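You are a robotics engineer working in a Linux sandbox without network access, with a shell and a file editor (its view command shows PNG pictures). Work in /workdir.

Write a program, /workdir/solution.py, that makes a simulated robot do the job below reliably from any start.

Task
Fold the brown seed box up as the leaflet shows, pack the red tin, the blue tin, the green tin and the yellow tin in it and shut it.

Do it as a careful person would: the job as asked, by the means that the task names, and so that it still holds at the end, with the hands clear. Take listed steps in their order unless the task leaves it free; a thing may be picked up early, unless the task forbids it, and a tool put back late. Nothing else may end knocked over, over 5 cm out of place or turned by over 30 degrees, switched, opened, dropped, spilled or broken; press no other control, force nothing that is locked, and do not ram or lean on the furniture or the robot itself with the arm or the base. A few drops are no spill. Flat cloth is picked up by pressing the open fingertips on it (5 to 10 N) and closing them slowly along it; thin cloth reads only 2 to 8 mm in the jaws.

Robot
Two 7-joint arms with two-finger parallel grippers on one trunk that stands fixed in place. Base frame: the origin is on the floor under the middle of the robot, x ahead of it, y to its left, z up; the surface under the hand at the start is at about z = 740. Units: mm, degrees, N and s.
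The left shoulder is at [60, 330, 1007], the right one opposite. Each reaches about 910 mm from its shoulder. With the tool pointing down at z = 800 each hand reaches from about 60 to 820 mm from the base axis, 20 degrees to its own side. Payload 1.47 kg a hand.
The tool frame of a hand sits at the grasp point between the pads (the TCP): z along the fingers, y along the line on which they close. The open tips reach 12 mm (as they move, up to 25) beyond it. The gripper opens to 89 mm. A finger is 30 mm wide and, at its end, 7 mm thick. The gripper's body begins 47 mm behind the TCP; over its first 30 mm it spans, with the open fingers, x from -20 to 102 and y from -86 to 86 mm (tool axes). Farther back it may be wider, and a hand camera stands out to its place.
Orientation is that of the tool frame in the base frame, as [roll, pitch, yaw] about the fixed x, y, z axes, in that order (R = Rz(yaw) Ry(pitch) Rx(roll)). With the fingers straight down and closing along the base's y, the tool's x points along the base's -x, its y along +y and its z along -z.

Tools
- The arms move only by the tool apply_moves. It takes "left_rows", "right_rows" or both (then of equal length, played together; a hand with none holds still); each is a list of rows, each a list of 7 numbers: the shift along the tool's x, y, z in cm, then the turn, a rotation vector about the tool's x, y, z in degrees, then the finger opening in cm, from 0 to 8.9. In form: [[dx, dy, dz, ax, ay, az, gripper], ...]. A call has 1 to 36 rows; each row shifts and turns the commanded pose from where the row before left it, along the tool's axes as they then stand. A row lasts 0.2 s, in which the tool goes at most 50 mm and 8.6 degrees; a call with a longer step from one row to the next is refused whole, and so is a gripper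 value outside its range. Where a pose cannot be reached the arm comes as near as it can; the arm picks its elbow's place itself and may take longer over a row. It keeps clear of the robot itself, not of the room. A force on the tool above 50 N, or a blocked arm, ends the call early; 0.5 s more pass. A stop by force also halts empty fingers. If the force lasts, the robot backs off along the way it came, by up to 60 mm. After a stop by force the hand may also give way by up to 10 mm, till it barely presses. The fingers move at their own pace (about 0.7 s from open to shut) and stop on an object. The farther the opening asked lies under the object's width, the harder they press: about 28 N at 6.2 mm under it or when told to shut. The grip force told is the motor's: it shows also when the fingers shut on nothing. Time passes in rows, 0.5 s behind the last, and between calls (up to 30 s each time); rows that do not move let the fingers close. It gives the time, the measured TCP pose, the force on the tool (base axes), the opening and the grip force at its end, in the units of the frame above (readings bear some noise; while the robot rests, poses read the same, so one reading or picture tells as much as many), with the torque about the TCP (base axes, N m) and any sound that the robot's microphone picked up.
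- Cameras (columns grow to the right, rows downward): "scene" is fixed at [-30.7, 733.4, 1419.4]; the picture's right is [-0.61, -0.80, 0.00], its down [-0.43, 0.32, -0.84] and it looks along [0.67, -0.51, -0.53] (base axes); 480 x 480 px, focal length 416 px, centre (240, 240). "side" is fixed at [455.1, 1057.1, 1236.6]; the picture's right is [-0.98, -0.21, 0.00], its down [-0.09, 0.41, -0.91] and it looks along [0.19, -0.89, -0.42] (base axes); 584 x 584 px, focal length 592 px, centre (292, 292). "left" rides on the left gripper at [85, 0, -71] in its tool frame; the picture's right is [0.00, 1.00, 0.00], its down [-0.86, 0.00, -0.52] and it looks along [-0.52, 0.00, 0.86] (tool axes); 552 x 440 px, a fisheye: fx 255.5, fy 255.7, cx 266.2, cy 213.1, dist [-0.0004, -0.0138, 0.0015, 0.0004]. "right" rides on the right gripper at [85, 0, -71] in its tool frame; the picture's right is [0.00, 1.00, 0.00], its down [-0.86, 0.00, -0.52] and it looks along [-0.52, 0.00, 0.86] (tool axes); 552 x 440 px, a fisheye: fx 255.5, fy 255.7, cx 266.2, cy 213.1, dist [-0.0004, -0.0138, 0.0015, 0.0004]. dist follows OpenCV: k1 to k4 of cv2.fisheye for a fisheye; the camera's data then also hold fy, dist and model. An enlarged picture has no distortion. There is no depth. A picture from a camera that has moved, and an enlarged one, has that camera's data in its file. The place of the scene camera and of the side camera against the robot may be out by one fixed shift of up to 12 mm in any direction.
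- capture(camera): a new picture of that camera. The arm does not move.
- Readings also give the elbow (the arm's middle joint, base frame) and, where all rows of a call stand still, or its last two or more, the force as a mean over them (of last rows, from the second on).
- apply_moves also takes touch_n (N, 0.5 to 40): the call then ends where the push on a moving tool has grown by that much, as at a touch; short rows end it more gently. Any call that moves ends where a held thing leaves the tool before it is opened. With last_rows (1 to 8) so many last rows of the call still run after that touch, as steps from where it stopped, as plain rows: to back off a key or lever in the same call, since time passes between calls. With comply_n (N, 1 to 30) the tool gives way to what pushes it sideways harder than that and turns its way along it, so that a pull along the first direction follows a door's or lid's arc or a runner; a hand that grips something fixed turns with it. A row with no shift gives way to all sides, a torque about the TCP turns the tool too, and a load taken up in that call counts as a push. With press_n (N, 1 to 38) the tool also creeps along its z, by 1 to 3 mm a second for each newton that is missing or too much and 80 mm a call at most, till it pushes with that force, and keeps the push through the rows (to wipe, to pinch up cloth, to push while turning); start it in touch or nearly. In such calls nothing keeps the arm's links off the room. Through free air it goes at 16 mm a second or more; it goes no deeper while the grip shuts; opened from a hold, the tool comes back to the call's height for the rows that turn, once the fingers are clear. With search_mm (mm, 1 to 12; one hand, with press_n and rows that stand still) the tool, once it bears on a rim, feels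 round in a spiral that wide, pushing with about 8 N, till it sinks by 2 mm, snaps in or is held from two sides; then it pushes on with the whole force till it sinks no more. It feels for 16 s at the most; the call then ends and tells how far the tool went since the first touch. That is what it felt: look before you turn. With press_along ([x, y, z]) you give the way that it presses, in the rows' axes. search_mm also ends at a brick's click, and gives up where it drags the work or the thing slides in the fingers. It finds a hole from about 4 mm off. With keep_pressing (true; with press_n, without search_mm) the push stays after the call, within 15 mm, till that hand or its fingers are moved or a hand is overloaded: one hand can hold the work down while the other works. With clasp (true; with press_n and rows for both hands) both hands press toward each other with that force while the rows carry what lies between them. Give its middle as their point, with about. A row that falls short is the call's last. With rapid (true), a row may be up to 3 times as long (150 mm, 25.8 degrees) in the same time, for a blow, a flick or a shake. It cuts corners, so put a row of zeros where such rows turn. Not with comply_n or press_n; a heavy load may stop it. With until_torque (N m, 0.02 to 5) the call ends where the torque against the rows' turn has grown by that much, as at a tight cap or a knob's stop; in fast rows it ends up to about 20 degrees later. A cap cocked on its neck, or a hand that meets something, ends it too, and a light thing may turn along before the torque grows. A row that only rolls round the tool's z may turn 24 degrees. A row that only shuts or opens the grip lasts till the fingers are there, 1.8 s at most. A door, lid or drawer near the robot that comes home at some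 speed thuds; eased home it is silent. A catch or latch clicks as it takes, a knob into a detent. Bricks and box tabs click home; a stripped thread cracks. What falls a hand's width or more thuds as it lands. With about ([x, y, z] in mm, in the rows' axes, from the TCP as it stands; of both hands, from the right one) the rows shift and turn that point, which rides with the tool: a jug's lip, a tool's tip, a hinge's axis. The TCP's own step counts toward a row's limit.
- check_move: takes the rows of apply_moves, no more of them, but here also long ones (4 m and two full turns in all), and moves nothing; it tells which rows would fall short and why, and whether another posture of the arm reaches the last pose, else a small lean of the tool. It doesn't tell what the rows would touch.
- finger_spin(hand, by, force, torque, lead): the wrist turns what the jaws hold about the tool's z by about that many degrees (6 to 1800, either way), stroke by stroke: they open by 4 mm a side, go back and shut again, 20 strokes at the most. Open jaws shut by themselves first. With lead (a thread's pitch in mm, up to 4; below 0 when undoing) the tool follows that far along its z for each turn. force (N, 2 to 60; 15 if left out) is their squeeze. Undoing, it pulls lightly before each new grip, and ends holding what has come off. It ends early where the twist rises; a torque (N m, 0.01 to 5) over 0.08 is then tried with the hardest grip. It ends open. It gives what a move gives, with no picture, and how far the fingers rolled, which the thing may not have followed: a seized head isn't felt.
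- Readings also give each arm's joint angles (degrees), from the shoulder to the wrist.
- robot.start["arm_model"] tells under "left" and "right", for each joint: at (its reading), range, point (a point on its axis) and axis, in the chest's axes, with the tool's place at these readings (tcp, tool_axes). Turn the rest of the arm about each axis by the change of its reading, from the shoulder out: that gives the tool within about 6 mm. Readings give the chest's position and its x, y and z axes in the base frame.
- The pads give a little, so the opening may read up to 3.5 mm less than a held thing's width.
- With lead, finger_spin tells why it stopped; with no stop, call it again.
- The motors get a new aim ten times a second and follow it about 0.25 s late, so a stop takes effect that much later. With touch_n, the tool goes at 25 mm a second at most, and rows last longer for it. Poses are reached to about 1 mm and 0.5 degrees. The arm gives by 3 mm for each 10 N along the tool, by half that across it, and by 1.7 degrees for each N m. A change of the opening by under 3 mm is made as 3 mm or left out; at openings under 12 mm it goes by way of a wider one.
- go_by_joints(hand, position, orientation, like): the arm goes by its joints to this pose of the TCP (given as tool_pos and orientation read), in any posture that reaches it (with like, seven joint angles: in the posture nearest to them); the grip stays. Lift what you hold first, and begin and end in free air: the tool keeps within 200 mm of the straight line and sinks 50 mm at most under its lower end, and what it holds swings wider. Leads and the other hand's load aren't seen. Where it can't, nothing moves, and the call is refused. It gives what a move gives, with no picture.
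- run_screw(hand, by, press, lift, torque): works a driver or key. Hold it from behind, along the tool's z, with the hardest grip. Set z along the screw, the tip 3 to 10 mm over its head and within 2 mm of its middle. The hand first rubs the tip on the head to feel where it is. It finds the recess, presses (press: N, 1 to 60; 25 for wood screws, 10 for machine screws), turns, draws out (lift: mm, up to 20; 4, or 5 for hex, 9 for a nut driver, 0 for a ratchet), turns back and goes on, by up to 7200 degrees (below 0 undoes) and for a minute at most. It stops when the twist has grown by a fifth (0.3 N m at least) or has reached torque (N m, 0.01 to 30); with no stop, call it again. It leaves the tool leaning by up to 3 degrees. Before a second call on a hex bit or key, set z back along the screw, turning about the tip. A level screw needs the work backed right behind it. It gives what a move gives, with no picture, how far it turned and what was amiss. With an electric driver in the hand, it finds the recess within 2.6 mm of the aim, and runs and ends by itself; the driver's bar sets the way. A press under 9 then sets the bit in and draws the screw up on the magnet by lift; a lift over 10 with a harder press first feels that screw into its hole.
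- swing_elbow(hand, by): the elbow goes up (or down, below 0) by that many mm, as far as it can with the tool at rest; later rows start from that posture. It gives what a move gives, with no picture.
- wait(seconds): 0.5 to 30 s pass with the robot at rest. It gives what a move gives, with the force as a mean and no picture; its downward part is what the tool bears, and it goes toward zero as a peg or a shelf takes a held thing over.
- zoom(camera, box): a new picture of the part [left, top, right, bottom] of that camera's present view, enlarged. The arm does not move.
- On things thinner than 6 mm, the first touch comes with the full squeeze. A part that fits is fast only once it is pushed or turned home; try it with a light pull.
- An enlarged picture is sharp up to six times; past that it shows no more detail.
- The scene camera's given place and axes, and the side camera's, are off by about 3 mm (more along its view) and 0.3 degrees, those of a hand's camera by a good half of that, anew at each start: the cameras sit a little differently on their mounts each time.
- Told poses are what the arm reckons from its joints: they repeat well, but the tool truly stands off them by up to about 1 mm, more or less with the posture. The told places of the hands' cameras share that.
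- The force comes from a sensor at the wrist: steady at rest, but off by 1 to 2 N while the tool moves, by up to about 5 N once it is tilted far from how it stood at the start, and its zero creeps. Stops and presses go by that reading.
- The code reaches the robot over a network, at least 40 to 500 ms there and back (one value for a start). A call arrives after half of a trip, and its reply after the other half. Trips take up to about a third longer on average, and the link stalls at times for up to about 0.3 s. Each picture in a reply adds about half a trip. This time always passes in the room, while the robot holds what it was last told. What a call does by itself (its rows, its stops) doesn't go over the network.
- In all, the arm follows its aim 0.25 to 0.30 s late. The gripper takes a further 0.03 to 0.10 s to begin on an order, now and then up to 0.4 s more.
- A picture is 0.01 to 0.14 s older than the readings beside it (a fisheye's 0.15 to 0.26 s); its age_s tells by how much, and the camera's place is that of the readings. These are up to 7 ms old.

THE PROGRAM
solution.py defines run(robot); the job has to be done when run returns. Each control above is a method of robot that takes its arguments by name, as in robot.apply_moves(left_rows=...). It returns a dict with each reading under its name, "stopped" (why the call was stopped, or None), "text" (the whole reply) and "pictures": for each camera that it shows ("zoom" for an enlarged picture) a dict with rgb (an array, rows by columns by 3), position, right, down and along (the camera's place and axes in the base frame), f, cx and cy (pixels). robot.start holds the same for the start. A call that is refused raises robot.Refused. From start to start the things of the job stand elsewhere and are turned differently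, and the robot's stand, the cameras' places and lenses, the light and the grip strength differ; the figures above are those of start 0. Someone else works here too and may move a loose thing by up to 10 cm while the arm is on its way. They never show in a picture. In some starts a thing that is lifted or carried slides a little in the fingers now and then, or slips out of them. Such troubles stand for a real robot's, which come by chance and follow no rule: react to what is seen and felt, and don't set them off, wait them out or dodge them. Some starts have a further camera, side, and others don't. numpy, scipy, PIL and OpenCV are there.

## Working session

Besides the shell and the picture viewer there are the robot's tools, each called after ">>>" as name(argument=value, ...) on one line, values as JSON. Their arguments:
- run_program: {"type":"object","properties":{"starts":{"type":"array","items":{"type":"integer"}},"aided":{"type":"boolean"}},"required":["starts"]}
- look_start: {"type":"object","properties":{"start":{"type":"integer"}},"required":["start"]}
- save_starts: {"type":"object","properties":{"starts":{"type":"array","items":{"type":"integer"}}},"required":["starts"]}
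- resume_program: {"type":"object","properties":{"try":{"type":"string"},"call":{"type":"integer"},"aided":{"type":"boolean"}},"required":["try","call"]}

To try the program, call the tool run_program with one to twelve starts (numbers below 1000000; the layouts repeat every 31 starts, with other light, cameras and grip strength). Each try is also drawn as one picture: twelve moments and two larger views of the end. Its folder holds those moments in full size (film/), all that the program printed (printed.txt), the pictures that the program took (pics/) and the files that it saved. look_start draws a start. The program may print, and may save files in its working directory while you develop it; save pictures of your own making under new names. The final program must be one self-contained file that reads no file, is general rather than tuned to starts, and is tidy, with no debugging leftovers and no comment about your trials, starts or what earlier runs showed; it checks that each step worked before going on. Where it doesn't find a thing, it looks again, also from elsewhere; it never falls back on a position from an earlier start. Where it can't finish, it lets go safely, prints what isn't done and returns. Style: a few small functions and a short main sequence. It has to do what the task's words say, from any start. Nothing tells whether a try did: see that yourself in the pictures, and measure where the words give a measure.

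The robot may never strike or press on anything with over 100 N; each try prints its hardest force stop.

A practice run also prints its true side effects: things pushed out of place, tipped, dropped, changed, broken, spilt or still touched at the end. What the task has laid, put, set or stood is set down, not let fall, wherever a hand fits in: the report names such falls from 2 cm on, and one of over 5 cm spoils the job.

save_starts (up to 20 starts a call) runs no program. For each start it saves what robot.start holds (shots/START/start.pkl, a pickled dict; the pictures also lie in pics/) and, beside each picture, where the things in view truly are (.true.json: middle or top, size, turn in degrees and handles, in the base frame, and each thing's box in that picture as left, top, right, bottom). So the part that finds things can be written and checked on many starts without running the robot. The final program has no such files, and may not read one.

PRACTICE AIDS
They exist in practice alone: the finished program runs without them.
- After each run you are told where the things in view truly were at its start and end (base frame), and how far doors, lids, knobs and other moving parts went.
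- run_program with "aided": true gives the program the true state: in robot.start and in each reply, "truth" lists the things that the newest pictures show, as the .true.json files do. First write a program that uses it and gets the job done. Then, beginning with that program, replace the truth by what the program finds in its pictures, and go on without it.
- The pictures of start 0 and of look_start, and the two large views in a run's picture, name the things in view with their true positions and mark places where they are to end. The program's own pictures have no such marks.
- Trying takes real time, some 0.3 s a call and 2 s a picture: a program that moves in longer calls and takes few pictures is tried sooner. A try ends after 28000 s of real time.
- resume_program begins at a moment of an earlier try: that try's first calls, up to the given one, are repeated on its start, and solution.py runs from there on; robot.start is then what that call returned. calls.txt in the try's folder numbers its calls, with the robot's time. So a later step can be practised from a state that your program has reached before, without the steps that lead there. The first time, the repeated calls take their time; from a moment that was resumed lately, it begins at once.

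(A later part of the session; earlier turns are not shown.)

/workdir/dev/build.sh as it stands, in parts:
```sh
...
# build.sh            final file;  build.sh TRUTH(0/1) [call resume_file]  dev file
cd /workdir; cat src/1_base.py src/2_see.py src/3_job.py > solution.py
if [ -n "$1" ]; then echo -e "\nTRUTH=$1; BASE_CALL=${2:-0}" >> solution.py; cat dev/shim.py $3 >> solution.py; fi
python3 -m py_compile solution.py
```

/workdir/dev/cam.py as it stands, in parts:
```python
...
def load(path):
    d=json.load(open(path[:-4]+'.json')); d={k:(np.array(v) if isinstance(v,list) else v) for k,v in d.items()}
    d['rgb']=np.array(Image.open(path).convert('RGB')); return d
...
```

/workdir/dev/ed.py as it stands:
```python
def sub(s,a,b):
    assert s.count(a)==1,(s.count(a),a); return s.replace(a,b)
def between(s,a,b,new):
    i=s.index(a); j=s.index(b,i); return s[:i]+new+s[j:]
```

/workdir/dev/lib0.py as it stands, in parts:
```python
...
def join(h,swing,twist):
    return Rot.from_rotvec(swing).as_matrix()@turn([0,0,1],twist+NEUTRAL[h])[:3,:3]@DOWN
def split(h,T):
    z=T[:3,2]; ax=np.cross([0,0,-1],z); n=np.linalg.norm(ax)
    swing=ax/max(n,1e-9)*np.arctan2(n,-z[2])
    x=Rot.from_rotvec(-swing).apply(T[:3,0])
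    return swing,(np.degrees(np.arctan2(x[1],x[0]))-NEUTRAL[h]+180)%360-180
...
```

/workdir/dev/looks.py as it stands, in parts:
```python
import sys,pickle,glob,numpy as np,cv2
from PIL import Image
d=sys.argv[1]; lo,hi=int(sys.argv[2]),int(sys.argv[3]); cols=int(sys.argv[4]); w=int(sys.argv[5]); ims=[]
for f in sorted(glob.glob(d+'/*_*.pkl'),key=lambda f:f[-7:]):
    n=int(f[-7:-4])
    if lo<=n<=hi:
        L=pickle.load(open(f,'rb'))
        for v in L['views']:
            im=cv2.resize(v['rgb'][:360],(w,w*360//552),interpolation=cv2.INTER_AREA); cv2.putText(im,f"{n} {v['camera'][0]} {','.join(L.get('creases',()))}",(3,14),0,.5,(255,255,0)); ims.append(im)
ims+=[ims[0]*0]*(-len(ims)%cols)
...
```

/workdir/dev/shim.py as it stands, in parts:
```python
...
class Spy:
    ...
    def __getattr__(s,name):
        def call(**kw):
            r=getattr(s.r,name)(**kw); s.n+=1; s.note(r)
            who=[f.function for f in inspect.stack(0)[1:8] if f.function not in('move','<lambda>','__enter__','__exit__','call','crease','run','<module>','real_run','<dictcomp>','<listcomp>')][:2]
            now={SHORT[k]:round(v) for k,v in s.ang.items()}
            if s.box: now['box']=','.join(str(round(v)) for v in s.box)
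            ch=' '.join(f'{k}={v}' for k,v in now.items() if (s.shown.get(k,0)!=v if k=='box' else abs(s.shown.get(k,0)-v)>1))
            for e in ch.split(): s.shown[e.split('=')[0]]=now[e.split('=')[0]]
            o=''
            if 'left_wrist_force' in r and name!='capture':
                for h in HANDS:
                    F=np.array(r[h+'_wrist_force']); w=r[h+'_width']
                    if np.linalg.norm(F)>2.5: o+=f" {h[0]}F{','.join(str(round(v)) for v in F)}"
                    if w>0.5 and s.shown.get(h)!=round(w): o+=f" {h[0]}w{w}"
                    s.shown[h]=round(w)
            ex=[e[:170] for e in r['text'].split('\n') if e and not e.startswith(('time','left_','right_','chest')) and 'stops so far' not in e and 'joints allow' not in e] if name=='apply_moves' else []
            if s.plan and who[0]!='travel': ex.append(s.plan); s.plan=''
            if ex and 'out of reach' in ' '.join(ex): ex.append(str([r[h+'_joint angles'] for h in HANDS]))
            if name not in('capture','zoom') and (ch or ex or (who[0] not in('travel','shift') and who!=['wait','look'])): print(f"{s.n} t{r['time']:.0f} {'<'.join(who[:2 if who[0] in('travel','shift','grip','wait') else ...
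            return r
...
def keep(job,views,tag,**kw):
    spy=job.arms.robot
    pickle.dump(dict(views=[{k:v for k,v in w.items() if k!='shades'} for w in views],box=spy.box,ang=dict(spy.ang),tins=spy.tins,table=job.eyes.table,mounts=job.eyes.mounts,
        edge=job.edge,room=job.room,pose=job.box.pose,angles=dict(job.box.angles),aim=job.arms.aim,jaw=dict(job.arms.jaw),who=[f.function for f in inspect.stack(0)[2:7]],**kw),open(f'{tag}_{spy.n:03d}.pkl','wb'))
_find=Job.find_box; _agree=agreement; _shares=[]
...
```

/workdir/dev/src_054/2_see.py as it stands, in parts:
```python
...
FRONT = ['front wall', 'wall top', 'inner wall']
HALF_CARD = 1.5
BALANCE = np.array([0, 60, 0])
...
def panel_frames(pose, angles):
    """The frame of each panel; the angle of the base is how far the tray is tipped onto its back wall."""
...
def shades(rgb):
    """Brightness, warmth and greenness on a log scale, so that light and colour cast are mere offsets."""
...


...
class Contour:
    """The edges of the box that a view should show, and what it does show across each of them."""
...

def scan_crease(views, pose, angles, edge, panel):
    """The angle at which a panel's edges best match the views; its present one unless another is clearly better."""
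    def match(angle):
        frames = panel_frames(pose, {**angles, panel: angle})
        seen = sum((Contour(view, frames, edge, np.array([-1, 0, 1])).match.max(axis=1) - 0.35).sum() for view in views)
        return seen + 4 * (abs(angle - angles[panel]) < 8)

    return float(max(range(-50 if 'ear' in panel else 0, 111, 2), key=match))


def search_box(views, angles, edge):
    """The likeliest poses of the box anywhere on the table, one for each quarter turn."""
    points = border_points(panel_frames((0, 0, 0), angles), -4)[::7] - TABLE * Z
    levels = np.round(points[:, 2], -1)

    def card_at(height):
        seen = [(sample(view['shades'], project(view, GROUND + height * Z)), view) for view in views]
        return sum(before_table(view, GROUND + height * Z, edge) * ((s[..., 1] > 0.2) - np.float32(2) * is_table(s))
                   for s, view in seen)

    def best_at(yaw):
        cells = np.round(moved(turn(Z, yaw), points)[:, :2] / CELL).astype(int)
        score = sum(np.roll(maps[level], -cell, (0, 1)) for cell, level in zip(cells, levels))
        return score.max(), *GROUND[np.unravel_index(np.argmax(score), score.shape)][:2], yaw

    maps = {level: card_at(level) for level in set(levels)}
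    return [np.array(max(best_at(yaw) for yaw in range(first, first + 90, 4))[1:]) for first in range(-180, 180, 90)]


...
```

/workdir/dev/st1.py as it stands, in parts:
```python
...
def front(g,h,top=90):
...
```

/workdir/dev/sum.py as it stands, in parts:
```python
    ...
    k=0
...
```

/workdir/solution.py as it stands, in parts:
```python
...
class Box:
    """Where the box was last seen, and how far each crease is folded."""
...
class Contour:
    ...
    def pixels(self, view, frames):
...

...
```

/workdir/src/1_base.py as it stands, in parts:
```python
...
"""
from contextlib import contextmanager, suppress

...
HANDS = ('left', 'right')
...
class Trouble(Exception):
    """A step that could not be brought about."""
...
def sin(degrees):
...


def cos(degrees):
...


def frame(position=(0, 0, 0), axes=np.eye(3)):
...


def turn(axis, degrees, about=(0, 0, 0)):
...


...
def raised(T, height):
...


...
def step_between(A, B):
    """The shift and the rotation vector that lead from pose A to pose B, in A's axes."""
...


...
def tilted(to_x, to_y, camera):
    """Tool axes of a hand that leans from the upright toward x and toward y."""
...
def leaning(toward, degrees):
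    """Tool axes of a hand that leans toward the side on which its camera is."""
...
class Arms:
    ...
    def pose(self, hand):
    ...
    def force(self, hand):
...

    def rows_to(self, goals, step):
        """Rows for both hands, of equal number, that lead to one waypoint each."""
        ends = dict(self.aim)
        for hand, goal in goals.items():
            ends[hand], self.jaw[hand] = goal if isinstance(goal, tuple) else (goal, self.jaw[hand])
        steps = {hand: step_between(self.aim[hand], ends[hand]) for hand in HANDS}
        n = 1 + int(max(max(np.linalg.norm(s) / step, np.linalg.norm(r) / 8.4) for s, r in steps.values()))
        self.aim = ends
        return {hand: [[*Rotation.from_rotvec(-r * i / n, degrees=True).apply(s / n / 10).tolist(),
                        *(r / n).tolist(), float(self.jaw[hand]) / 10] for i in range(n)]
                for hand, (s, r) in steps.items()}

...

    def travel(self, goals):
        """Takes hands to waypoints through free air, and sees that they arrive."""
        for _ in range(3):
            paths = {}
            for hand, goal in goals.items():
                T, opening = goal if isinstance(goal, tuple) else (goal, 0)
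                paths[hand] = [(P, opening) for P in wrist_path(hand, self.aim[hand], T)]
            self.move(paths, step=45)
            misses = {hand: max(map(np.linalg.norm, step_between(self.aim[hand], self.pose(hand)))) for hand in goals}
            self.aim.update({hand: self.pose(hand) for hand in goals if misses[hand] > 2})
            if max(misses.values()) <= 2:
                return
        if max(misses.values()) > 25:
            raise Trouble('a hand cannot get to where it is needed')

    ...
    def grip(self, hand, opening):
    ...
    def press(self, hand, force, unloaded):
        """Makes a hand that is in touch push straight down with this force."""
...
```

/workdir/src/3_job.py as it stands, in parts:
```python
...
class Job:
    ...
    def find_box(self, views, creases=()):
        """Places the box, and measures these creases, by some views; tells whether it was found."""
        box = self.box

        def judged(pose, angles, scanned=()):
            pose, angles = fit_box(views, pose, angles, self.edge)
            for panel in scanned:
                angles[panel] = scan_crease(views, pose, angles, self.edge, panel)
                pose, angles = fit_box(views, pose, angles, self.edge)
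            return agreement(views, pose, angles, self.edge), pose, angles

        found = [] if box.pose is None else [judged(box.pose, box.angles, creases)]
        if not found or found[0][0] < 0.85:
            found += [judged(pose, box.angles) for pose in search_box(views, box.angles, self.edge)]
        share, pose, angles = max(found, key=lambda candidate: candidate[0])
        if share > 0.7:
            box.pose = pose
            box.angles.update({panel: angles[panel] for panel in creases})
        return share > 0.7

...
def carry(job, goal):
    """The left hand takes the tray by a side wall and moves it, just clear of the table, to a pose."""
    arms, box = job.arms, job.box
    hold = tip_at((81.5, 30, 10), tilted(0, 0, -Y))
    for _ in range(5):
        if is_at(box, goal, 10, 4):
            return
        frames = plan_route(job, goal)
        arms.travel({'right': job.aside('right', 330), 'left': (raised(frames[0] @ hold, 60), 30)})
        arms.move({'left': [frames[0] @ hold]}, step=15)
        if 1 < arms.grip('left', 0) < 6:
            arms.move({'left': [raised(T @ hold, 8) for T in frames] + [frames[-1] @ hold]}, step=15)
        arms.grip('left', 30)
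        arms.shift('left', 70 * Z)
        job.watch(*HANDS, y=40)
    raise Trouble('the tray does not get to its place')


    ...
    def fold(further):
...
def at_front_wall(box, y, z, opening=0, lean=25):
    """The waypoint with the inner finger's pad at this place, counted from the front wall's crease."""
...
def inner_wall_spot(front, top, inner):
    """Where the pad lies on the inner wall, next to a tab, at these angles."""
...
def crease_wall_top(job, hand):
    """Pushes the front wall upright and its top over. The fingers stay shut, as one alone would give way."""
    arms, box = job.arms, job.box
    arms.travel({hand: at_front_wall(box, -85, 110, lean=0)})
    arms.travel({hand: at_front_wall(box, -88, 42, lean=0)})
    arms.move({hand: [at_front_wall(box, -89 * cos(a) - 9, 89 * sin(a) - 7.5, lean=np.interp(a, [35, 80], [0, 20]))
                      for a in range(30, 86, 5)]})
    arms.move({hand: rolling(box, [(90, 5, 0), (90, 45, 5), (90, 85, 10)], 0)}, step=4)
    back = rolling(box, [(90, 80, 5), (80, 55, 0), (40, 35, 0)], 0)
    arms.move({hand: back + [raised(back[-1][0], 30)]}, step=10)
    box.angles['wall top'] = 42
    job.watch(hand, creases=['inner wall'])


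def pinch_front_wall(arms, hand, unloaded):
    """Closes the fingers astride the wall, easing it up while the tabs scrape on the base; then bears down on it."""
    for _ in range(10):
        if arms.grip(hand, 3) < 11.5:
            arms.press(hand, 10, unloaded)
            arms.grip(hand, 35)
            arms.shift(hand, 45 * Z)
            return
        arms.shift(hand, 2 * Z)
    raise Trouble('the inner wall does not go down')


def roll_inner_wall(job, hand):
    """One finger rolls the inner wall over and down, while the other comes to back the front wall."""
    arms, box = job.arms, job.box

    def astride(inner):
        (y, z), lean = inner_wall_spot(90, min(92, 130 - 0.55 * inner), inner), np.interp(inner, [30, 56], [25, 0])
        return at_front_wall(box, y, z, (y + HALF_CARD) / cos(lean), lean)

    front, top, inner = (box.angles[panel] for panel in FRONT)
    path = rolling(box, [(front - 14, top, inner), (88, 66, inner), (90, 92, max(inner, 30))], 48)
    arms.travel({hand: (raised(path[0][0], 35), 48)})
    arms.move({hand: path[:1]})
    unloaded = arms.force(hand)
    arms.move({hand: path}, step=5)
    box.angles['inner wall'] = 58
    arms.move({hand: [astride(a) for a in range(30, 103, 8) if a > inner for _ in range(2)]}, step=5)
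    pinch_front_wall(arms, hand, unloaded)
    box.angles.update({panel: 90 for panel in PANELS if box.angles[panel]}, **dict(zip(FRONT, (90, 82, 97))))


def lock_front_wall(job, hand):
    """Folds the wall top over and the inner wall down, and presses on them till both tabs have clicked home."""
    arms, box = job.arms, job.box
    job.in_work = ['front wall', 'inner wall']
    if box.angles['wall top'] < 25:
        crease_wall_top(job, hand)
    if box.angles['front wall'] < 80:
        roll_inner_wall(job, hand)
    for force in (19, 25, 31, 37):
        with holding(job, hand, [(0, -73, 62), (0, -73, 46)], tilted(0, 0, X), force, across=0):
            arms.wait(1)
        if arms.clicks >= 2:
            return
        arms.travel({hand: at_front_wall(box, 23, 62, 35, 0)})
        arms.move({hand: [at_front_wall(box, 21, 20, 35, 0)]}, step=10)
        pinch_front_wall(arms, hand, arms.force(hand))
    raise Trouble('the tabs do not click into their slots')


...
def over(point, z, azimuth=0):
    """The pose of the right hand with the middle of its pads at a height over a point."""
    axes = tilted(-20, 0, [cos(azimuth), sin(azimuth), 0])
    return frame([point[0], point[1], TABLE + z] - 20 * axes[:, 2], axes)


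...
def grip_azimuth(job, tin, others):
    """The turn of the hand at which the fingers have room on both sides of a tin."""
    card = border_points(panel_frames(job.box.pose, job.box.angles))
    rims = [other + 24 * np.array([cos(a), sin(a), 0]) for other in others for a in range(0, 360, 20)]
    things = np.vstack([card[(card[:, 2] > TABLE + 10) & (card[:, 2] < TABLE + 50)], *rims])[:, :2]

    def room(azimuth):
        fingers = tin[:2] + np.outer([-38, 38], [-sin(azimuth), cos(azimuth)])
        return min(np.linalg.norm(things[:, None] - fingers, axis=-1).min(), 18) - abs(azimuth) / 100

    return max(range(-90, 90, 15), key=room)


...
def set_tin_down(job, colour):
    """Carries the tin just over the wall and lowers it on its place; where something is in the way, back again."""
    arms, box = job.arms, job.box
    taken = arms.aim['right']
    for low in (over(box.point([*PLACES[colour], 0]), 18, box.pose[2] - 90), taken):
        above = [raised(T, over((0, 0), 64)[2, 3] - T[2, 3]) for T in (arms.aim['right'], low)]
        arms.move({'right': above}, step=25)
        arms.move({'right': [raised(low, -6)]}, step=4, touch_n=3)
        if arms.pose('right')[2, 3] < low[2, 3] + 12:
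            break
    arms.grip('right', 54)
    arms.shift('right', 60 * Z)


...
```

```bash
cd /workdir; python3 dev/sum.py 055
```

```text
== 055_start32 drags 3 pinch 4 err [(3.1, 'see374'), (3.3, 'see211')] F (23, '48', 'shift<press') reach []
   RS~95 LS~98 LBE~91 LFE~89 RBE~91 RFE~90 FW~50 IW~1 BW~39 RW~60 LW~61 FL~89 BW~35 BW~91 LID~61 LID~91
   see386 The box is folded, packed and shut.
== 055_start36 drags 2 pinch 5 err [(2.9, 'see352'), (3.1, 'see246')] F (23, '105', 'shift<press') reach []
   RS~97 LS~98 LBE~94 LFE~90 RBE~92 RFE~91 FW~50 IW~2 BW~38 RW~61 RW~59 LW~60 FL~89 BW~31 BW~92 LID~60 LID~90
   226 Trouble: the hand finds nothing to press on
   see383 The box is folded, packed and shut.
== 055_start46 drags 3 pinch 4 err [(2.8, 'see285'), (2.9, 'see360')] F (23, '230', 'holding') reach ['164', '172']
   RS~97 LS~98 LBE~93 LFE~91 RBE~93 RFE~90 FW~50 IW~1 BW~39 RW~60 RW~58 LW~61 FL~90 BW~31 BW~92 LID~60 LID~90
   230 Trouble: the hand finds nothing to press on
   see392 The box is folded, packed and shut.
== 055_start52 drags 4 pinch 4 err [(2.4, 'see263'), (2.4, 'see298')] F (24, '118', 'shift<press') reach []
   RS~96 LS~98 LBE~92 LFE~90 RBE~96 RFE~91 FW~49 IW~0 BW~38 RW~62 LW~61 FL~87 BW~31 BW~92 LID~60 LID~89
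   288 Trouble: the fingers miss the red tin
   see403 The box is folded, packed and shut.
== 055_start60 drags 4 pinch 3 err [(3.3, 'see291'), (3.4, 'see251')] F (23, '120', 'shift<press') reach []
   RS~95 LS~98 LBE~95 LFE~90 RBE~92 RFE~91 FW~48 IW~1 BW~38 RW~60 LW~61 FL~87 BW~30 BW~93 LID~60 LID~89
   see393 The box is folded, packed and shut.
== 055_start64 drags 4 pinch 15 err [(1.6, 'see71'), (2.3, 'see262')] F (39, '266', 'roll_inner_wall') reach ['245', '292', '315']
   RS~97 LS~98 LBE~93 LFE~90 RBE~92 RFE~91 FW~49 IW~1 FW~47 IW~52 FW~70 IW~94 FW~94 IW~98 FW~94 IW~98
   162 Trouble: stopped in row 6 (right hand): the held thing left the tool; the commanded pose is now the measured one
   244 Trouble: the hand finds nothing to press on
   267 Trouble: stopped in row 5 (right hand): the held thing left the tool; the commanded pose is now the measured one
   288 Trouble: the hand finds nothing to press on
   311 Trouble: the hand finds nothing to press on
   316 Not done: fold the other ears in and the front wall up, over and down; fold the back wall up; fold one wing of the lid in; fold th
== 055_start78 drags 2 pinch 4 err [(4.0, 'see350'), (4.8, 'see279')] F (23, '72', 'fold_flank') reach []
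   RS~95 LS~98 LBE~91 LFE~90 RBE~90 RFE~89 FW~49 IW~0 BW~39 RW~60 LW~59 FL~88 BW~30 BW~91 LID~61 LID~91
   271    see276 0.10 0.63 0.23 0.39 0.46 LOST
   see382 The box is folded, packed and shut.
== 055_start97 drags 4 pinch 0 err [(2.4, 'see125'), (2.6, 'see152')] F (20, '88', 'fold_flank') reach ['189', '212', '235', '260']
   RS~95 LS~98 LBE~92 LFE~91 RBE~91 RFE~91 FW~48 IW~81 FW~92 IW~64 FW~93 IW~70 FW~93 IW~70 FW~93 IW~66
   164 Trouble: stopped in row 5 (right hand): the held thing left the tool; the commanded pose is now the measured one
   185 Trouble: the hand finds nothing to press on
   208 Trouble: the hand finds nothing to press on
   231 Trouble: the hand finds nothing to press on
   256 Trouble: the hand finds nothing to press on
   261 Not done: fold the other ears in and the front wall up, over and down; fold the back wall up; fold one wing of the lid in; fold th
```

```bash
cd /workdir && for s in 64 97 60; do echo == $s; awk '/lift_from_beside/{f=1} f{print; n++} n>24{exit}' runs/055_start$s/log.txt | cut -c1-200; done
```

```text
== 64
145 t322 lift_from_beside lF0,3,17 rF-7,-3,0 FW=91 box=379,173,741,-93,0
146 t325 wait<lift_from_beside lF1,3,17 rF-6,-3,-1 box=380,173,741,-93,0
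147 t330 lift_from_beside lF1,2,17 FW=49
   see150 0.97 err -0.1,1.0,-0.0 FW~49 
153 t339 crease_wall_top lF1,2,17 FW=83 WT=3 IW=3
154 t346 crease_wall_top lF1,2,16 rF-2,0,4 FW=90 WT=70 IW=26
155 t350 crease_wall_top lF1,2,17 FW=52 WT=34 IW=10
   see158 0.97 err 0.2,1.5,0.0 IW~1 
160 t357 roll_inner_wall lF1,1,17 
161 t364 roll_inner_wall lF1,1,16 rF0,0,4 FW=90 WT=70 IW=50
162 t366 roll_inner_wall rw34.8 FW=86 WT=81 IW=58 box=380,172,741,-92,0 stopped in row 6 (right hand): the held thing left the tool; the commanded pose is now the measured one
Trouble: stopped in row 6 (right hand): the held thing left the tool; the commanded pose is now the measured one
163 t367 shift<let_go rw15.9 FW=89 WT=77 IW=92 box=389,171,742,-93,0 stopped in row 2 (right hand): the force on the tool changed by as much as was asked; the commanded pose now lies on the row's line
164 t369 grip<let_go rw28.5 FW=86 WT=72 IW=76 box=385,171,742,-93,0
165 t372 let_go rw28.8 FW=52 WT=42 IW=44 box=385,170,741,-92,0
166 t375 let_go 
168 t379 rearrange 
169 t381 rearrange 
   see173 0.98 err 0.4,0.1,-0.1 FW~47 IW~52 
175 t390 holding lF-4,1,11 
   see181 0.96 err 0.6,1.4,-0.3 
183 t402 roll_inner_wall lF-1,1,18 
184 t408 roll_inner_wall lF-1,1,18 FW=85 WT=71 IW=72
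185 t412 roll_inner_wall lF0,1,17 rF-2,0,3 rw14.4 FW=89 IW=99
186 t413 grip<pinch_front_wall lF0,0,17 rF-3,0,3 rw9.6 IW=111 box=386,170,741,-92,0
== 97
146 t345 lift_from_beside lF0,3,18 rF-4,-2,0 FW=91 box=431,172,741,-89,0
147 t348 wait<lift_from_beside lF1,2,17 rF-4,-2,0 box=431,171,741,-89,0
148 t353 lift_from_beside lF1,2,17 FW=49
   see152 0.98 err 2.6,2.3,-0.3 FW~48 
155 t365 crease_wall_top lF0,2,17 FW=85 WT=4 IW=3
156 t371 crease_wall_top lF1,2,17 rF-1,0,4 FW=90 WT=70 IW=27
157 t376 crease_wall_top lF1,1,17 FW=37 WT=34 IW=10
   see160 0.97 err 0.3,1.7,-0.2 IW~81 
161 t383 travel<roll_inner_wall lF1,1,16 rw48.0 FW=27 WT=25 IW=7
162 t385 roll_inner_wall lF0,1,17 FW=10
163 t390 roll_inner_wall lF0,1,17 RFE=78 FW=-28 WT=28 box=431,170,741,-89,0
164 t392 roll_inner_wall rw17.3 RS=87 RFE=84 FW=-7 stopped in row 5 (right hand): the held thing left the tool; the commanded pose is now the measured one
Trouble: stopped in row 5 (right hand): the held thing left the tool; the commanded pose is now the measured one
165 t393 shift<let_go rw12.5 FW=-9 box=431,170,742,-89,0 stopped in row 2 (right hand): the force on the tool changed by as much as was asked; the commanded pose now lies on the row's line, as far alo
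166 t395 grip<let_go rw24.3 
167 t398 let_go FW=-7
168 t401 let_go 
170 t405 rearrange 
171 t408 rearrange 
   see175 0.96 err 0.1,1.1,0.0 FW~92 IW~64 
177 t418 holding lF-3,1,10 box=431,170,741,-89,0
178 t420 shift<press lF-3,0,12 box=432,170,741,-89,0
   see183 0.97 err 0.3,1.9,-0.1 
185 t430 holding lF-2,0,20 
Trouble: the hand finds nothing to press on
== 60
145 t312 lift_from_beside lF1,2,17 rF-7,-2,0 FW=91 box=425,173,741,-93,0
146 t314 wait<lift_from_beside lF2,2,16 rF-6,-3,0 box=426,172,741,-93,0
147 t319 lift_from_beside lF1,2,16 FW=48
   see150 0.96 err -0.4,1.6,-0.4 FW~48 
154 t329 crease_wall_top lF1,2,16 FW=83 WT=4 IW=3
155 t335 crease_wall_top lF2,2,16 rF-3,0,5 FW=90 WT=70 IW=28
156 t339 crease_wall_top lF2,1,16 FW=52 WT=34 IW=11
   see160 0.96 err -0.4,1.1,-0.4 IW~1 
162 t348 roll_inner_wall lF1,1,16 
163 t355 roll_inner_wall lF1,1,16 rF-1,1,4 rw49.0 FW=90 WT=70 IW=48
164 t359 roll_inner_wall lF2,1,16 rF-1,-3,5 rw20.5 FW=88 WT=89 IW=72 box=426,171,741,-93,0
165 t361 grip<pinch_front_wall lF2,1,16 rF0,-1,4 rw19.4 WT=87 IW=76
166 t362 shift<pinch_front_wall lF2,1,16 rw14.0 WT=72 IW=100
167 t364 grip<pinch_front_wall lF2,1,16 rF-3,-1,4 rw9.7 FW=90 IW=109
171 t370 grip<pinch_front_wall lF2,1,16 rw35.3 IW=105
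172 t371 shift<pinch_front_wall lF2,1,16 WT=74
174 t374 holding lF2,1,16 rF-1,-1,8 WT=81 IW=98 heard: click, click
176 t376 shift<press lF2,1,16 rF-2,-3,17 WT=83 IW=96
177 t377 shift<press lF2,1,15 rF-2,-2,18 WT=85 IW=94
178 t379 wait<lock_front_wall lF2,1,15 rF-2,-2,18 
179 t380 holding lF2,1,16 
180 t382 holding box=425,171,742,-93,0
   see184 0.98 err -1.7,0.2,0.1 
186 t395 carry 
187 t397 grip<carry lw2.9 box=424,172,743,-93,1
```

```bash
cd /workdir; awk '/^186 /{f=1} f{print; n++} n>44{exit}' runs/055_start64/log.txt | cut -c1-130; for s in 32 36 46 52 78; do grep -A3 -m1 "crease_wall_top" runs/055_start$s/log.txt | cut -d' ' -f4- | tr '\n' '|'; echo; done
```

```text
186 t413 grip<pinch_front_wall lF0,0,17 rF-3,0,3 rw9.6 IW=111 box=386,170,741,-92,0
190 t419 grip<pinch_front_wall lF0,1,17 rw35.7 FW=87 WT=65 IW=93
191 t420 shift<pinch_front_wall lF0,0,17 rw35.1 FW=52 WT=42 IW=63
192 t422 travel<holding lF0,1,18 FW=41 box=386,171,741,-93,0
193 t423 holding lF0,1,17 rF-1,-2,8 WT=50 IW=77
197 t429 wait<lock_front_wall lF1,2,17 rF-1,-3,18 LFE=92 RFE=92
198 t430 holding lF0,2,17 LFE=90 FW=44 WT=42 IW=63 RFE=90
200 t433 lock_front_wall lF3,3,16 rF-18,-10,23 rw40.8 FW=33 WT=73 IW=55 box=387,172,741,-93,0
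201 t434 grip<pinch_front_wall lF6,4,13 rF-18,-7,21 rw39.9 LFE=95 RFE=92 box=389,173,741,-93,0
202 t436 shift<pinch_front_wall lF6,2,12 rF-16,-6,18 rw39.3 WT=75 IW=53 box=390,173,741,-93,0
203 t437 grip<pinch_front_wall lF6,3,12 rF-15,-6,18 rw39.6 
204 t439 shift<pinch_front_wall lF5,3,12 rF-11,-8,30 rw18.3 LFE=88 FW=31 WT=77 RFE=89 box=390,173,742,-93,0
205 t440 grip<pinch_front_wall lF5,3,12 rF-11,-8,30 box=391,173,741,-93,0
207 t443 grip<pinch_front_wall lF5,3,12 rF-10,-7,26 box=391,174,741,-93,0
208 t444 shift<pinch_front_wall lF5,3,12 rF-8,-4,21 FW=29
209 t446 grip<pinch_front_wall lF5,3,12 rF-8,-4,21 
211 t448 grip<pinch_front_wall lF5,3,12 rF-8,-2,16 
212 t449 shift<pinch_front_wall lF5,3,12 rF-6,1,12 FW=27
213 t451 grip<pinch_front_wall lF5,3,12 rF-6,0,12 box=391,174,741,-92,0
215 t453 grip<pinch_front_wall lF5,3,12 rF-5,2,8 box=391,173,741,-92,0
217 t456 grip<pinch_front_wall lF5,3,12 rF-5,1,5 rw17.1 WT=75
218 t458 shift<pinch_front_wall lF4,3,14 rF0,1,9 rw4.8 WT=59 IW=72 RFE=87
219 t459 grip<pinch_front_wall lF4,2,13 rF0,1,9 
220 t460 shift<press lF5,3,12 rF-10,-14,27 LFE=91 FW=30 WT=57 IW=74 RFE=92
221 t462 shift<press lF5,3,12 rF-14,-14,32 box=391,174,741,-92,0
223 t466 grip<pinch_front_wall lF4,3,13 rw34.8 FW=37 WT=46 IW=70 RFE=90
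224 t467 shift<pinch_front_wall lF4,3,13 FW=41 WT=42 IW=63
226 t470 holding lF4,3,13 rF-1,-2,7 WT=50 IW=77
228 t473 shift<press lF4,3,13 rF-3,-5,21 box=391,174,741,-93,0
230 t476 wait<lock_front_wall lF4,3,13 rF-2,-3,22 
231 t477 holding lF3,2,14 FW=44 WT=42 IW=63
233 t480 lock_front_wall lF3,2,14 rF-2,0,2 LFE=93 FW=17 WT=74 IW=92 RFE=93
234 t482 grip<pinch_front_wall lF2,2,14 rF3,1,1 rw3.3 LFE=90 WT=66 IW=98 RFE=90 box=390,173,741,-93,0
235 t484 shift<press lF2,2,14 rF1,-1,4 IW=102
236 t485 shift<press lF2,2,14 rF-3,-4,11 IW=105
238 t489 grip<pinch_front_wall lF2,2,14 rw34.8 FW=11
239 t490 shift<pinch_front_wall lF2,2,15 FW=30 WT=42 IW=63
240 t492 travel<holding lF2,2,15 FW=32 box=389,173,741,-93,0
241 t494 holding lF1,2,14 FW=24 WT=47 IW=74
242 t495 shift<press lF1,2,15 FW=19 WT=50 IW=80
243 t496 shift<press lF1,2,15 FW=14 WT=53 IW=86
244 t498 shift<press lF1,2,15 FW=10 WT=55 IW=92
Trouble: the hand finds nothing to press on
245 t500 let_go lF1,2,15 FW=27 WT=42 IW=63 right hand out of reach, approached as far as the arm can: row 7 (row 7: the arm would 
246 t503 let_go box=388,174,742,-93,0
lF0,1,18 FW=84 WT=4 IW=3|lF1,1,18 rF-3,0,4 FW=90 WT=70 IW=25|lF0,1,18 FW=52 WT=35 IW=10 box=478,170,741,-92,0|see152 0.97 err 0.7,2.3,-0.1 IW~1 |
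lF0,1,18 IW=3 WT=3 FW=84|lF1,1,18 rF-2,0,4 IW=26 WT=70 FW=90|lF0,1,18 IW=9 WT=34 FW=52 box=376,173,741,-94,0|see143 0.97 err 1.3,2.0,-0.0 IW~2 |
lF0,2,17 FW=84 WT=3 IW=3|lF0,2,17 rF-1,1,4 FW=90 WT=70 IW=27 box=379,171,741,-94,0|lF0,2,17 FW=52 WT=34 IW=10|see149 0.97 err 0.5,2.0,0.0 IW~1 |
lF2,2,15 FW=83 WT=4 IW=3|lF2,2,14 rF-2,-1,5 FW=90 WT=70 IW=27|lF2,2,14 FW=52 WT=34 IW=10|see158 0.97 err -0.1,1.0,-0.5 IW~0 |
lF2,2,15 box=481,174,741,-92,0|lF2,2,16 FW=85 WT=4 IW=3|lF2,1,15 rF-3,1,4 FW=90 WT=69 IW=26|lF1,1,15 FW=40 WT=34 IW=10|
```

```bash
cd /workdir && python3 dev/looks.py runs/055_start97 150 176 2 552
```

```text
4
```

View /workdir/view/a.png

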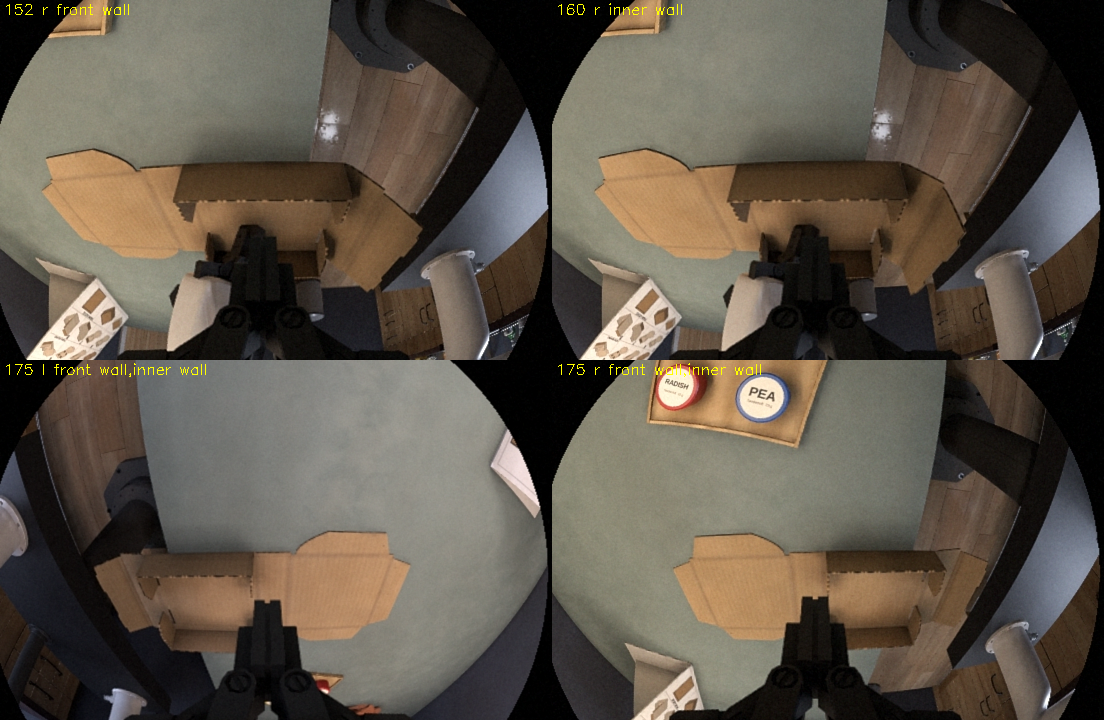

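```bash
cd /workdir
for s in 36 46; do grep -B5 -A8 -m1 "Trouble" runs/055_start$s/log.txt | cut -c1-120; echo; done; grep -B9 -A14 -m1 "Trouble" runs/055_start52/log.txt | cut -c1-150; grep -B3 -A3 LOST runs/055_start78/log.txt | cut -c1-120; grep "out of reach" runs/055_start46/log.txt | cut -c1-400
```

```text
217 t450 wait<fold_flank lF-1,4,2 rF-2,-4,19 
218 t452 fold_flank rF-2,-4,19 RW=63
   see221 0.82 0.34 0.23 0.03 0.26 err -1.0,-1.1,-0.1 RW~61 
222 t459 holding 
226 t468 holding lF-7,4,19 
Trouble: the hand finds nothing to press on
230 t472 let_go lF2,-1,6 
231 t475 let_go 
233 t479 rearrange 
234 t481 rearrange 
   see238 0.95 err -0.0,0.6,-0.1 RW~59 
240 t490 holding lF-5,2,15 
   see246 0.94 err 1.4,3.1,0.1 
248 t503 descend lF0,0,14 

222 t505 wait<fold_flank lF0,5,2 rF-1,-2,16 
223 t508 fold_flank rF-1,-2,16 RW=62
   see226 0.86 err 1.0,-1.0,0.3 RW~60 
227 t515 holding 
230 t522 holding lF-8,5,21 
Trouble: the hand finds nothing to press on
234 t528 let_go 
235 t531 let_go 
238 t538 rearrange 
239 t540 rearrange 
   see243 0.98 err 1.2,0.5,0.3 RW~58 
245 t550 holding lF-4,1,14 
   see251 0.90 err 1.6,2.7,0.3 
254 t564 descend lF0,0,13 

270 t580 wait<lift_from_beside 
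271 t584 lift_from_beside 
   see276 0.97 err 1.8,0.6,0.2 BW~31 
   see280 0.96 err 1.3,0.5,0.4 
   tins
   tins b0,2 g1,3 r0,3 y1,2
   tins b1,1 g3,1 y3,0 r1,1
287 t602 pick_tin rw62.1 
288 t604 pick_tin  stopped in row 6 (right hand): the force on the tool changed by as much as was asked; the commanded pose now lies on the row's line
Trouble: the fingers miss the red tin
289 t605 let_go 
290 t606 grip<let_go rw74.4 
291 t609 let_go 
293 t614 rearrange 
294 t617 rearrange 
   see298 0.97 err 2.4,0.5,0.3 
   see302 0.95 err 1.3,0.4,0.4 
   tins
   tins b1,0 g1,1 r0,0 y1,1
   tins b0,-1 y2,0 r0,0
308 t632 pick_tin rw62.1 
309 t634 pick_tin 
310 t636 grip<pick_tin rw47.1 
311 t640 set_tin_down 
269 t595 grip<carry lw2.9 box=637,173,742,91,1
270 t600 carry box=535,171,743,90,0
271 t602 grip<carry lw29.9 box=534,171,741,90,0
   see276 0.10 0.63 0.23 0.39 0.46 LOST
   see279 0.07 0.64 0.53 0.90 0.90 err 4.8,0.5,0.1 
   tins b1,2 g0,2 r0,2 y1,3
   tins b2,3 g1,4 r0,3
164 t382 travel<holding lF0,2,17  right hand out of reach, approached as far as the arm can: row 3 (row 3: the arm would meet the other arm; short by 6.0 mm and 0.0 degrees) [[63.6, 20.3, -49.2, 135.1, 40.0, 54.6, 17.3], [98.8, 33.6, -40.1, 104.7, 27.1, 51.6, 140.0]]
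172 t393 holding lF0,2,17  right hand out of reach, approached as far as the arm can: row 3 (row 3: the arm would meet the other arm; short by 7.0 mm and 0.0 degrees) [[63.6, 20.3, -49.2, 135.1, 39.9, 54.6, 17.4], [97.8, 34.9, -39.1, 103.1, 27.4, 52.0, 140.5]]
```

```bash
cd /workdir && sed -n 222,231p runs/055_start36/calls.txt | cut -c1-330; ls runs/055_start36 | grep -v pkl
```

```text
222 459.4 s apply_moves
223 460.9 s apply_moves
224 462.6 s apply_moves
225 463.9 s apply_moves
226 467.9 s apply_moves
227 469.1 s apply_moves
228 470.5 s apply_moves
229 471.7 s apply_moves
230 472.5 s apply_moves
231 475.3 s apply_moves
calls.txt
film
film.png
log.txt
pics
printed.txt
solution.py
```

```bash
cd /workdir && cp -r src dev/src_055 && cat > /tmp/p.py <<'EOF'
import sys; sys.path.insert(0,'dev')
from ed import *
s=open('src/1_base.py').read()
s=sub(s,"from contextlib import","import re\nfrom contextlib import")
s=between(s,"    def rows_to(","    def travel(",'''    def stages(self, paths, step):
        """The (pose, opening) of each hand after each of the rows that lead through the waypoints."""
        starts = {hand: (self.aim[hand], self.jaw[hand]) for hand in HANDS}
        for goals in zip(*paths.values()):
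            ends = {**starts, **{hand: goal if isinstance(goal, tuple) else (goal, starts[hand][1])
                                 for hand, goal in zip(paths, goals)}}
            legs = {hand: step_between(starts[hand][0], ends[hand][0]) for hand in HANDS}
            count = 1 + int(max(max(np.linalg.norm(s) / step, np.linalg.norm(r) / 8.4) for s, r in legs.values()))
            for share in np.arange(1, count + 1) / count:
                yield {hand: (starts[hand][0] @ frame(share * s) @ turn(r, share * np.linalg.norm(r)), ends[hand][1])
                       for hand, (s, r) in legs.items()}
            starts = ends

    def row_to(self, hand, T, opening):
        shift, rotation = step_between(self.aim[hand], T)
        self.aim[hand], self.jaw[hand] = T, opening
        return [*(shift / 10).tolist(), *rotation.tolist(), float(opening) / 10]

    def move(self, paths, step=12, carrying=False, **options):
        """Runs hands through lists of waypoints, each a pose or (pose, opening), by step mm a row.

        A hand without a path keeps its aim, and so its push. Card that is only being folded or
        guided may leave the fingers; a thing that is being carried may not."""
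        stages = list(self.stages(paths, step))
        for first in range(0, len(stages), 36):
            part = stages[first:first + 36]
            rows = {hand + '_rows': [self.row_to(hand, *stage[hand]) for stage in part] for hand in HANDS}
            self.now = self.robot.apply_moves(**rows, **options)
            self.clicks += self.now['text'].partition('heard:')[2].count('click')
            why = self.now['stopped']
            if why:
                rest = stages[first - 1 + int((re.findall(r'in row (\\d+)', why) or [len(part)])[0]):]
                for hand in HANDS:
                    self.aim[hand], self.jaw[hand] = self.pose(hand), rest[0][hand][1]
                if 'left the tool' in why and not carrying:
                    self.move({hand: [stage[hand] for stage in rest] for hand in HANDS}, step, **options)
                elif 'as was asked' not in why:
                    raise Trouble(why)
                return

''')
open('src/1_base.py','w').write(s)

s=open('src/3_job.py').read()
s=sub(s,'''+ [frames[-1] @ hold]}, step=15)
''','''+ [frames[-1] @ hold]}, step=15, carrying=True)
            box.pose = goal
''')
s=sub(s,"[(90, 80, 5), (80, 55, 0), (40, 35, 0)]","[(90, 85, 10), (62, 70, 10), (35, 45, 5)]")
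s=sub(s,'''            arms.press(hand, 10, unloaded)
            arms.grip(hand, 35)
''','''            loose = arms.aim[hand] @ frame(1.5 * Y)
            arms.move({hand: [(loose, 13)] * 4 + [raised(loose, -4)] * 2}, step=2)
            arms.grip(hand, 35)
''')
s=sub(s,'''def pinch_front_wall(arms, hand, unloaded):
    """Closes the fingers astride the wall, easing it up while the tabs scrape on the base; then bears down on it."""''','''def pinch_front_wall(arms, hand):
    """Closes the fingers astride the wall, easing it up while the tabs scrape on the base; then strokes it down."""''')
s=sub(s,'''    arms.move({hand: path[:1]})
    unloaded = arms.force(hand)
    arms.move({hand: path}, step=5)
''','''    arms.move({hand: path}, step=5)
''')
s=sub(s,"pinch_front_wall(arms, hand, unloaded)","pinch_front_wall(arms, hand)")
s=sub(s,"pinch_front_wall(arms, hand, arms.force(hand))","pinch_front_wall(arms, hand)")
s=sub(s,'''    axes = tilted(-20, 0, [cos(azimuth), sin(azimuth), 0])
''','''    axes = leaning([cos(azimuth), sin(azimuth), 0], -20)
''')
s=sub(s,"range(-90, 90, 15), key=room","range(-60, 120, 15), key=room")
s=sub(s,"arms.move({'right': above}, step=25)","arms.move({'right': above}, step=25, carrying=True)")
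open('src/3_job.py','w').write(s)

s=open('dev/shim.py').read()
s=sub(s,"and 'stops so far' not in e and 'joints allow' not in e]","and 'stops so far' not in e]")
s=sub(s,"if ex and 'out of reach' in ' '.join(ex):","if ex and ('out of reach' in ' '.join(ex) or 'joints allow' in ' '.join(ex)):")
s=sub(s,"""if name not in('capture','zoom') and (ch or ex or (who[0] not in('travel','shift') and who!=['wait','look'])): print(f"{s.n} t""","""if name not in('capture','zoom'): print(('' if (ch or ex or (who[0] not in('travel','shift') and who!=['wait','look'])) else '.')+f"{s.n} t""")
s=sub(s,"aim=job.arms.aim,","aim=dict(job.arms.aim),clicks=job.arms.clicks,")
open('dev/shim.py','w').write(s)
EOF
python3 /tmp/p.py && dev/build.sh 1 && python3 - <<'EOF'
import sys; sys.path.insert(0,'/workdir')
import solution as S, numpy as np
b=S.Box(); b.pose=np.array([0,0,0.])
for op in (10,13): print(S.at_front_wall(b,8,8,op,0)[0][:3,3])
T=S.at_front_wall(b,8,8,10,0)[0]; print((T@S.frame(1.5*S.Y))[:3,3])
for i in (30,54,78,102): print(i,S.inner_wall_spot(90,min(92,130-.55*i),i))
EOF
```

```text
[ 40.  -73.5 772.6]
[ 40.  -75.  772.8]
[ 40.  -75.  772.6]
30 [39.2 25.9]
54 [28.9 14.4]
78 [18.   9.5]
102 [10.9  9.6]
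```

```bash
cd /workdir && cat > /tmp/p.py <<'EOF'
import sys; sys.path.insert(0,'dev')
from ed import *
s=open('src/2_see.py').read()
s=sub(s,"HALF_CARD = 1.5","LOCKED = (90, 82, 97)\nHALF_CARD = 1.5")
s=between(s,"def scan_crease(","def search_box",'''def folds(panel):
    """The angles at which a panel may rest; those of the front wall come with those of the panels on it."""
    if panel != 'front wall':
        return [{panel: angle} for angle in range(-50 if 'ear' in panel else 0, 111, 2)]
    curled = [(angle, *curl) for angle in range(-12, 64, 2) for curl in ((0, 0), (34, 10), (40, 28), (42, 45), (43, 62))]
    return [dict(zip(FRONT, angles)) for angles in [*curled, LOCKED]]


def scan_crease(views, pose, angles, edge, panel):
    """The fold of a panel at which its edges best match the views; the present one unless another is clearly better."""
    def match(fold):
        frames = panel_frames(pose, {**angles, **fold})
        seen = sum((Contour(view, frames, edge, np.array([-1, 0, 1])).match.max(axis=1) - 0.35).sum() for view in views)
        return seen + 4 * all(abs(fold[each] - angles[each]) < 8 for each in fold)

    return max(folds(panel), key=match)


''')
open('src/2_see.py','w').write(s)
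s=open('src/3_job.py').read()
s=sub(s,'''                angles[panel] = scan_crease(views, pose, angles, self.edge, panel)
''','''                angles.update(scan_crease(views, pose, angles, self.edge, panel))
''')
s=sub(s,"{panel: angles[panel] for panel in creases}","{each: angles[each] for panel in creases for each in folds(panel)[0]}")
s=sub(s,"frame(1.5 * Y)","frame(2.5 * Y)")
open('src/3_job.py','w').write(s)
EOF
python3 /tmp/p.py && dev/build.sh && cat > dev/t9.py <<'EOF'
import sys,glob,pickle,time; sys.path.insert(0,'/workdir')
import solution as S, numpy as np
seen={}; bad=0; n=0
for f in sorted(glob.glob('runs/05[045]*/look_*.pkl')):
    L=pickle.load(open(f,'rb')); A=L['ang']
    if not L['box'] or abs(L['box'][3]+90)>10 or min(A.get('right front ear',0),A.get('left front ear',0))<60: continue
    tr=tuple(round(A.get(p,0)) for p in S.FRONT); key=(f.split('/')[1],tuple(round(t/6) for t in tr),len(L['views']))
    if key in seen: continue
    seen[key]=1
    views=[{**v,'shades':S.shades(v['rgb'])-L['table'][v['camera']]} for v in L['views']]
    ang={**L['angles'],**dict(zip(S.FRONT,(120,0,0)))}
    t=time.time(); r=S.scan_crease(views,L['pose'],ang,L['edge'],'front wall'); r=tuple(r.values()); n+=1
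    if abs(r[0]-tr[0])>7 or abs(sum(r)-sum(tr))>14: bad+=1; print(f[5:],len(views),L['who'][1],tr,r)
print(bad,n,time.time()-t)
EOF
python3 dev/t9.py
```

```text
050_start29/look_136.pkl 1 watch (-1, 0, 0) (10, 0, 0)
050_start29/look_154.pkl 1 watch (52, 50, 2) (60, 34, 10)
050_start3/look_192.pkl 2 overlook (52, 55, 61) (52, 42, 45)
050_start3/look_200.pkl 1 watch (52, 55, 61) (62, 43, 62)
050_start3/look_284.pkl 1 watch (52, 27, 66) (-6, 43, 62)
054_start66/look_136.pkl 1 watch (-1, 0, 0) (10, 0, 0)
055_start60/look_140.pkl 1 watch (-1, 0, 0) (10, 0, 0)
055_start64/look_181.pkl 1 watch (52, 42, 44) (2, 43, 62)
055_start64/look_262.pkl 1 watch (27, 42, 63) (20, 42, 45)
055_start64/look_278.pkl 2 overlook (-25, 36, 55) (-2, 0, 0)
055_start64/look_286.pkl 1 watch (-25, 36, 55) (-4, 0, 0)
055_start78/look_144.pkl 1 watch (40, 34, 10) (40, 0, 0)
055_start97/look_141.pkl 1 watch (-1, 0, 0) (12, 0, 0)
055_start97/look_160.pkl 1 watch (37, 34, 10) (24, 0, 0)
055_start97/look_175.pkl 2 overlook (-7, 28, 7) (8, 0, 0)
055_start97/look_183.pkl 1 watch (-7, 28, 7) (12, 0, 0)
16 68 0.5697643756866455
```

```bash
cd /workdir && cat > dev/t10.py <<'EOF'
import sys,glob,pickle,time; sys.path.insert(0,'/workdir')
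import solution as S, numpy as np, cv2
from PIL import Image
ims=[]
for f in sys.argv[1:]:
    L=pickle.load(open('runs/'+f+'.pkl','rb')); A=L['ang']
    v=L['views'][-1]; v={**v,'shades':S.shades(v['rgb'])-L['table'][v['camera']]}
    ang={**L['angles'],**{p:A.get(p,0) for p in S.FRONT}}; fr=S.panel_frames(L['pose'],ang)
    C=S.Contour(v,fr,L['edge'],np.array([-1,0,1])); px=C.pixels(v,fr); m=C.match.max(axis=1)
    x0,y0=270,140; crop=lambda a:cv2.resize(np.ascontiguousarray(a[y0:y0+170,x0:x0+170]),None,fx=2,fy=2,interpolation=cv2.INTER_CUBIC)
    im=crop(v['rgb']); raw=im.copy()
    for p,k in zip(px,m): cv2.circle(im,(int((p[0]-x0+.5)*2),int((p[1]-y0+.5)*2)),1,(0,255,0) if k>.35 else (255,0,0),-1)
    g=crop(np.clip(128+v['shades'][...,[2,2,2]]*500,0,255).astype(np.uint8))
    ims.append(np.vstack([im,g]))
Image.fromarray(np.hstack(ims)).save('view/a.png')
EOF
python3 dev/t10.py 055_start64/look_181 055_start78/look_144 055_start97/look_141 055_start64/look_278
```

```text
(no output)
```

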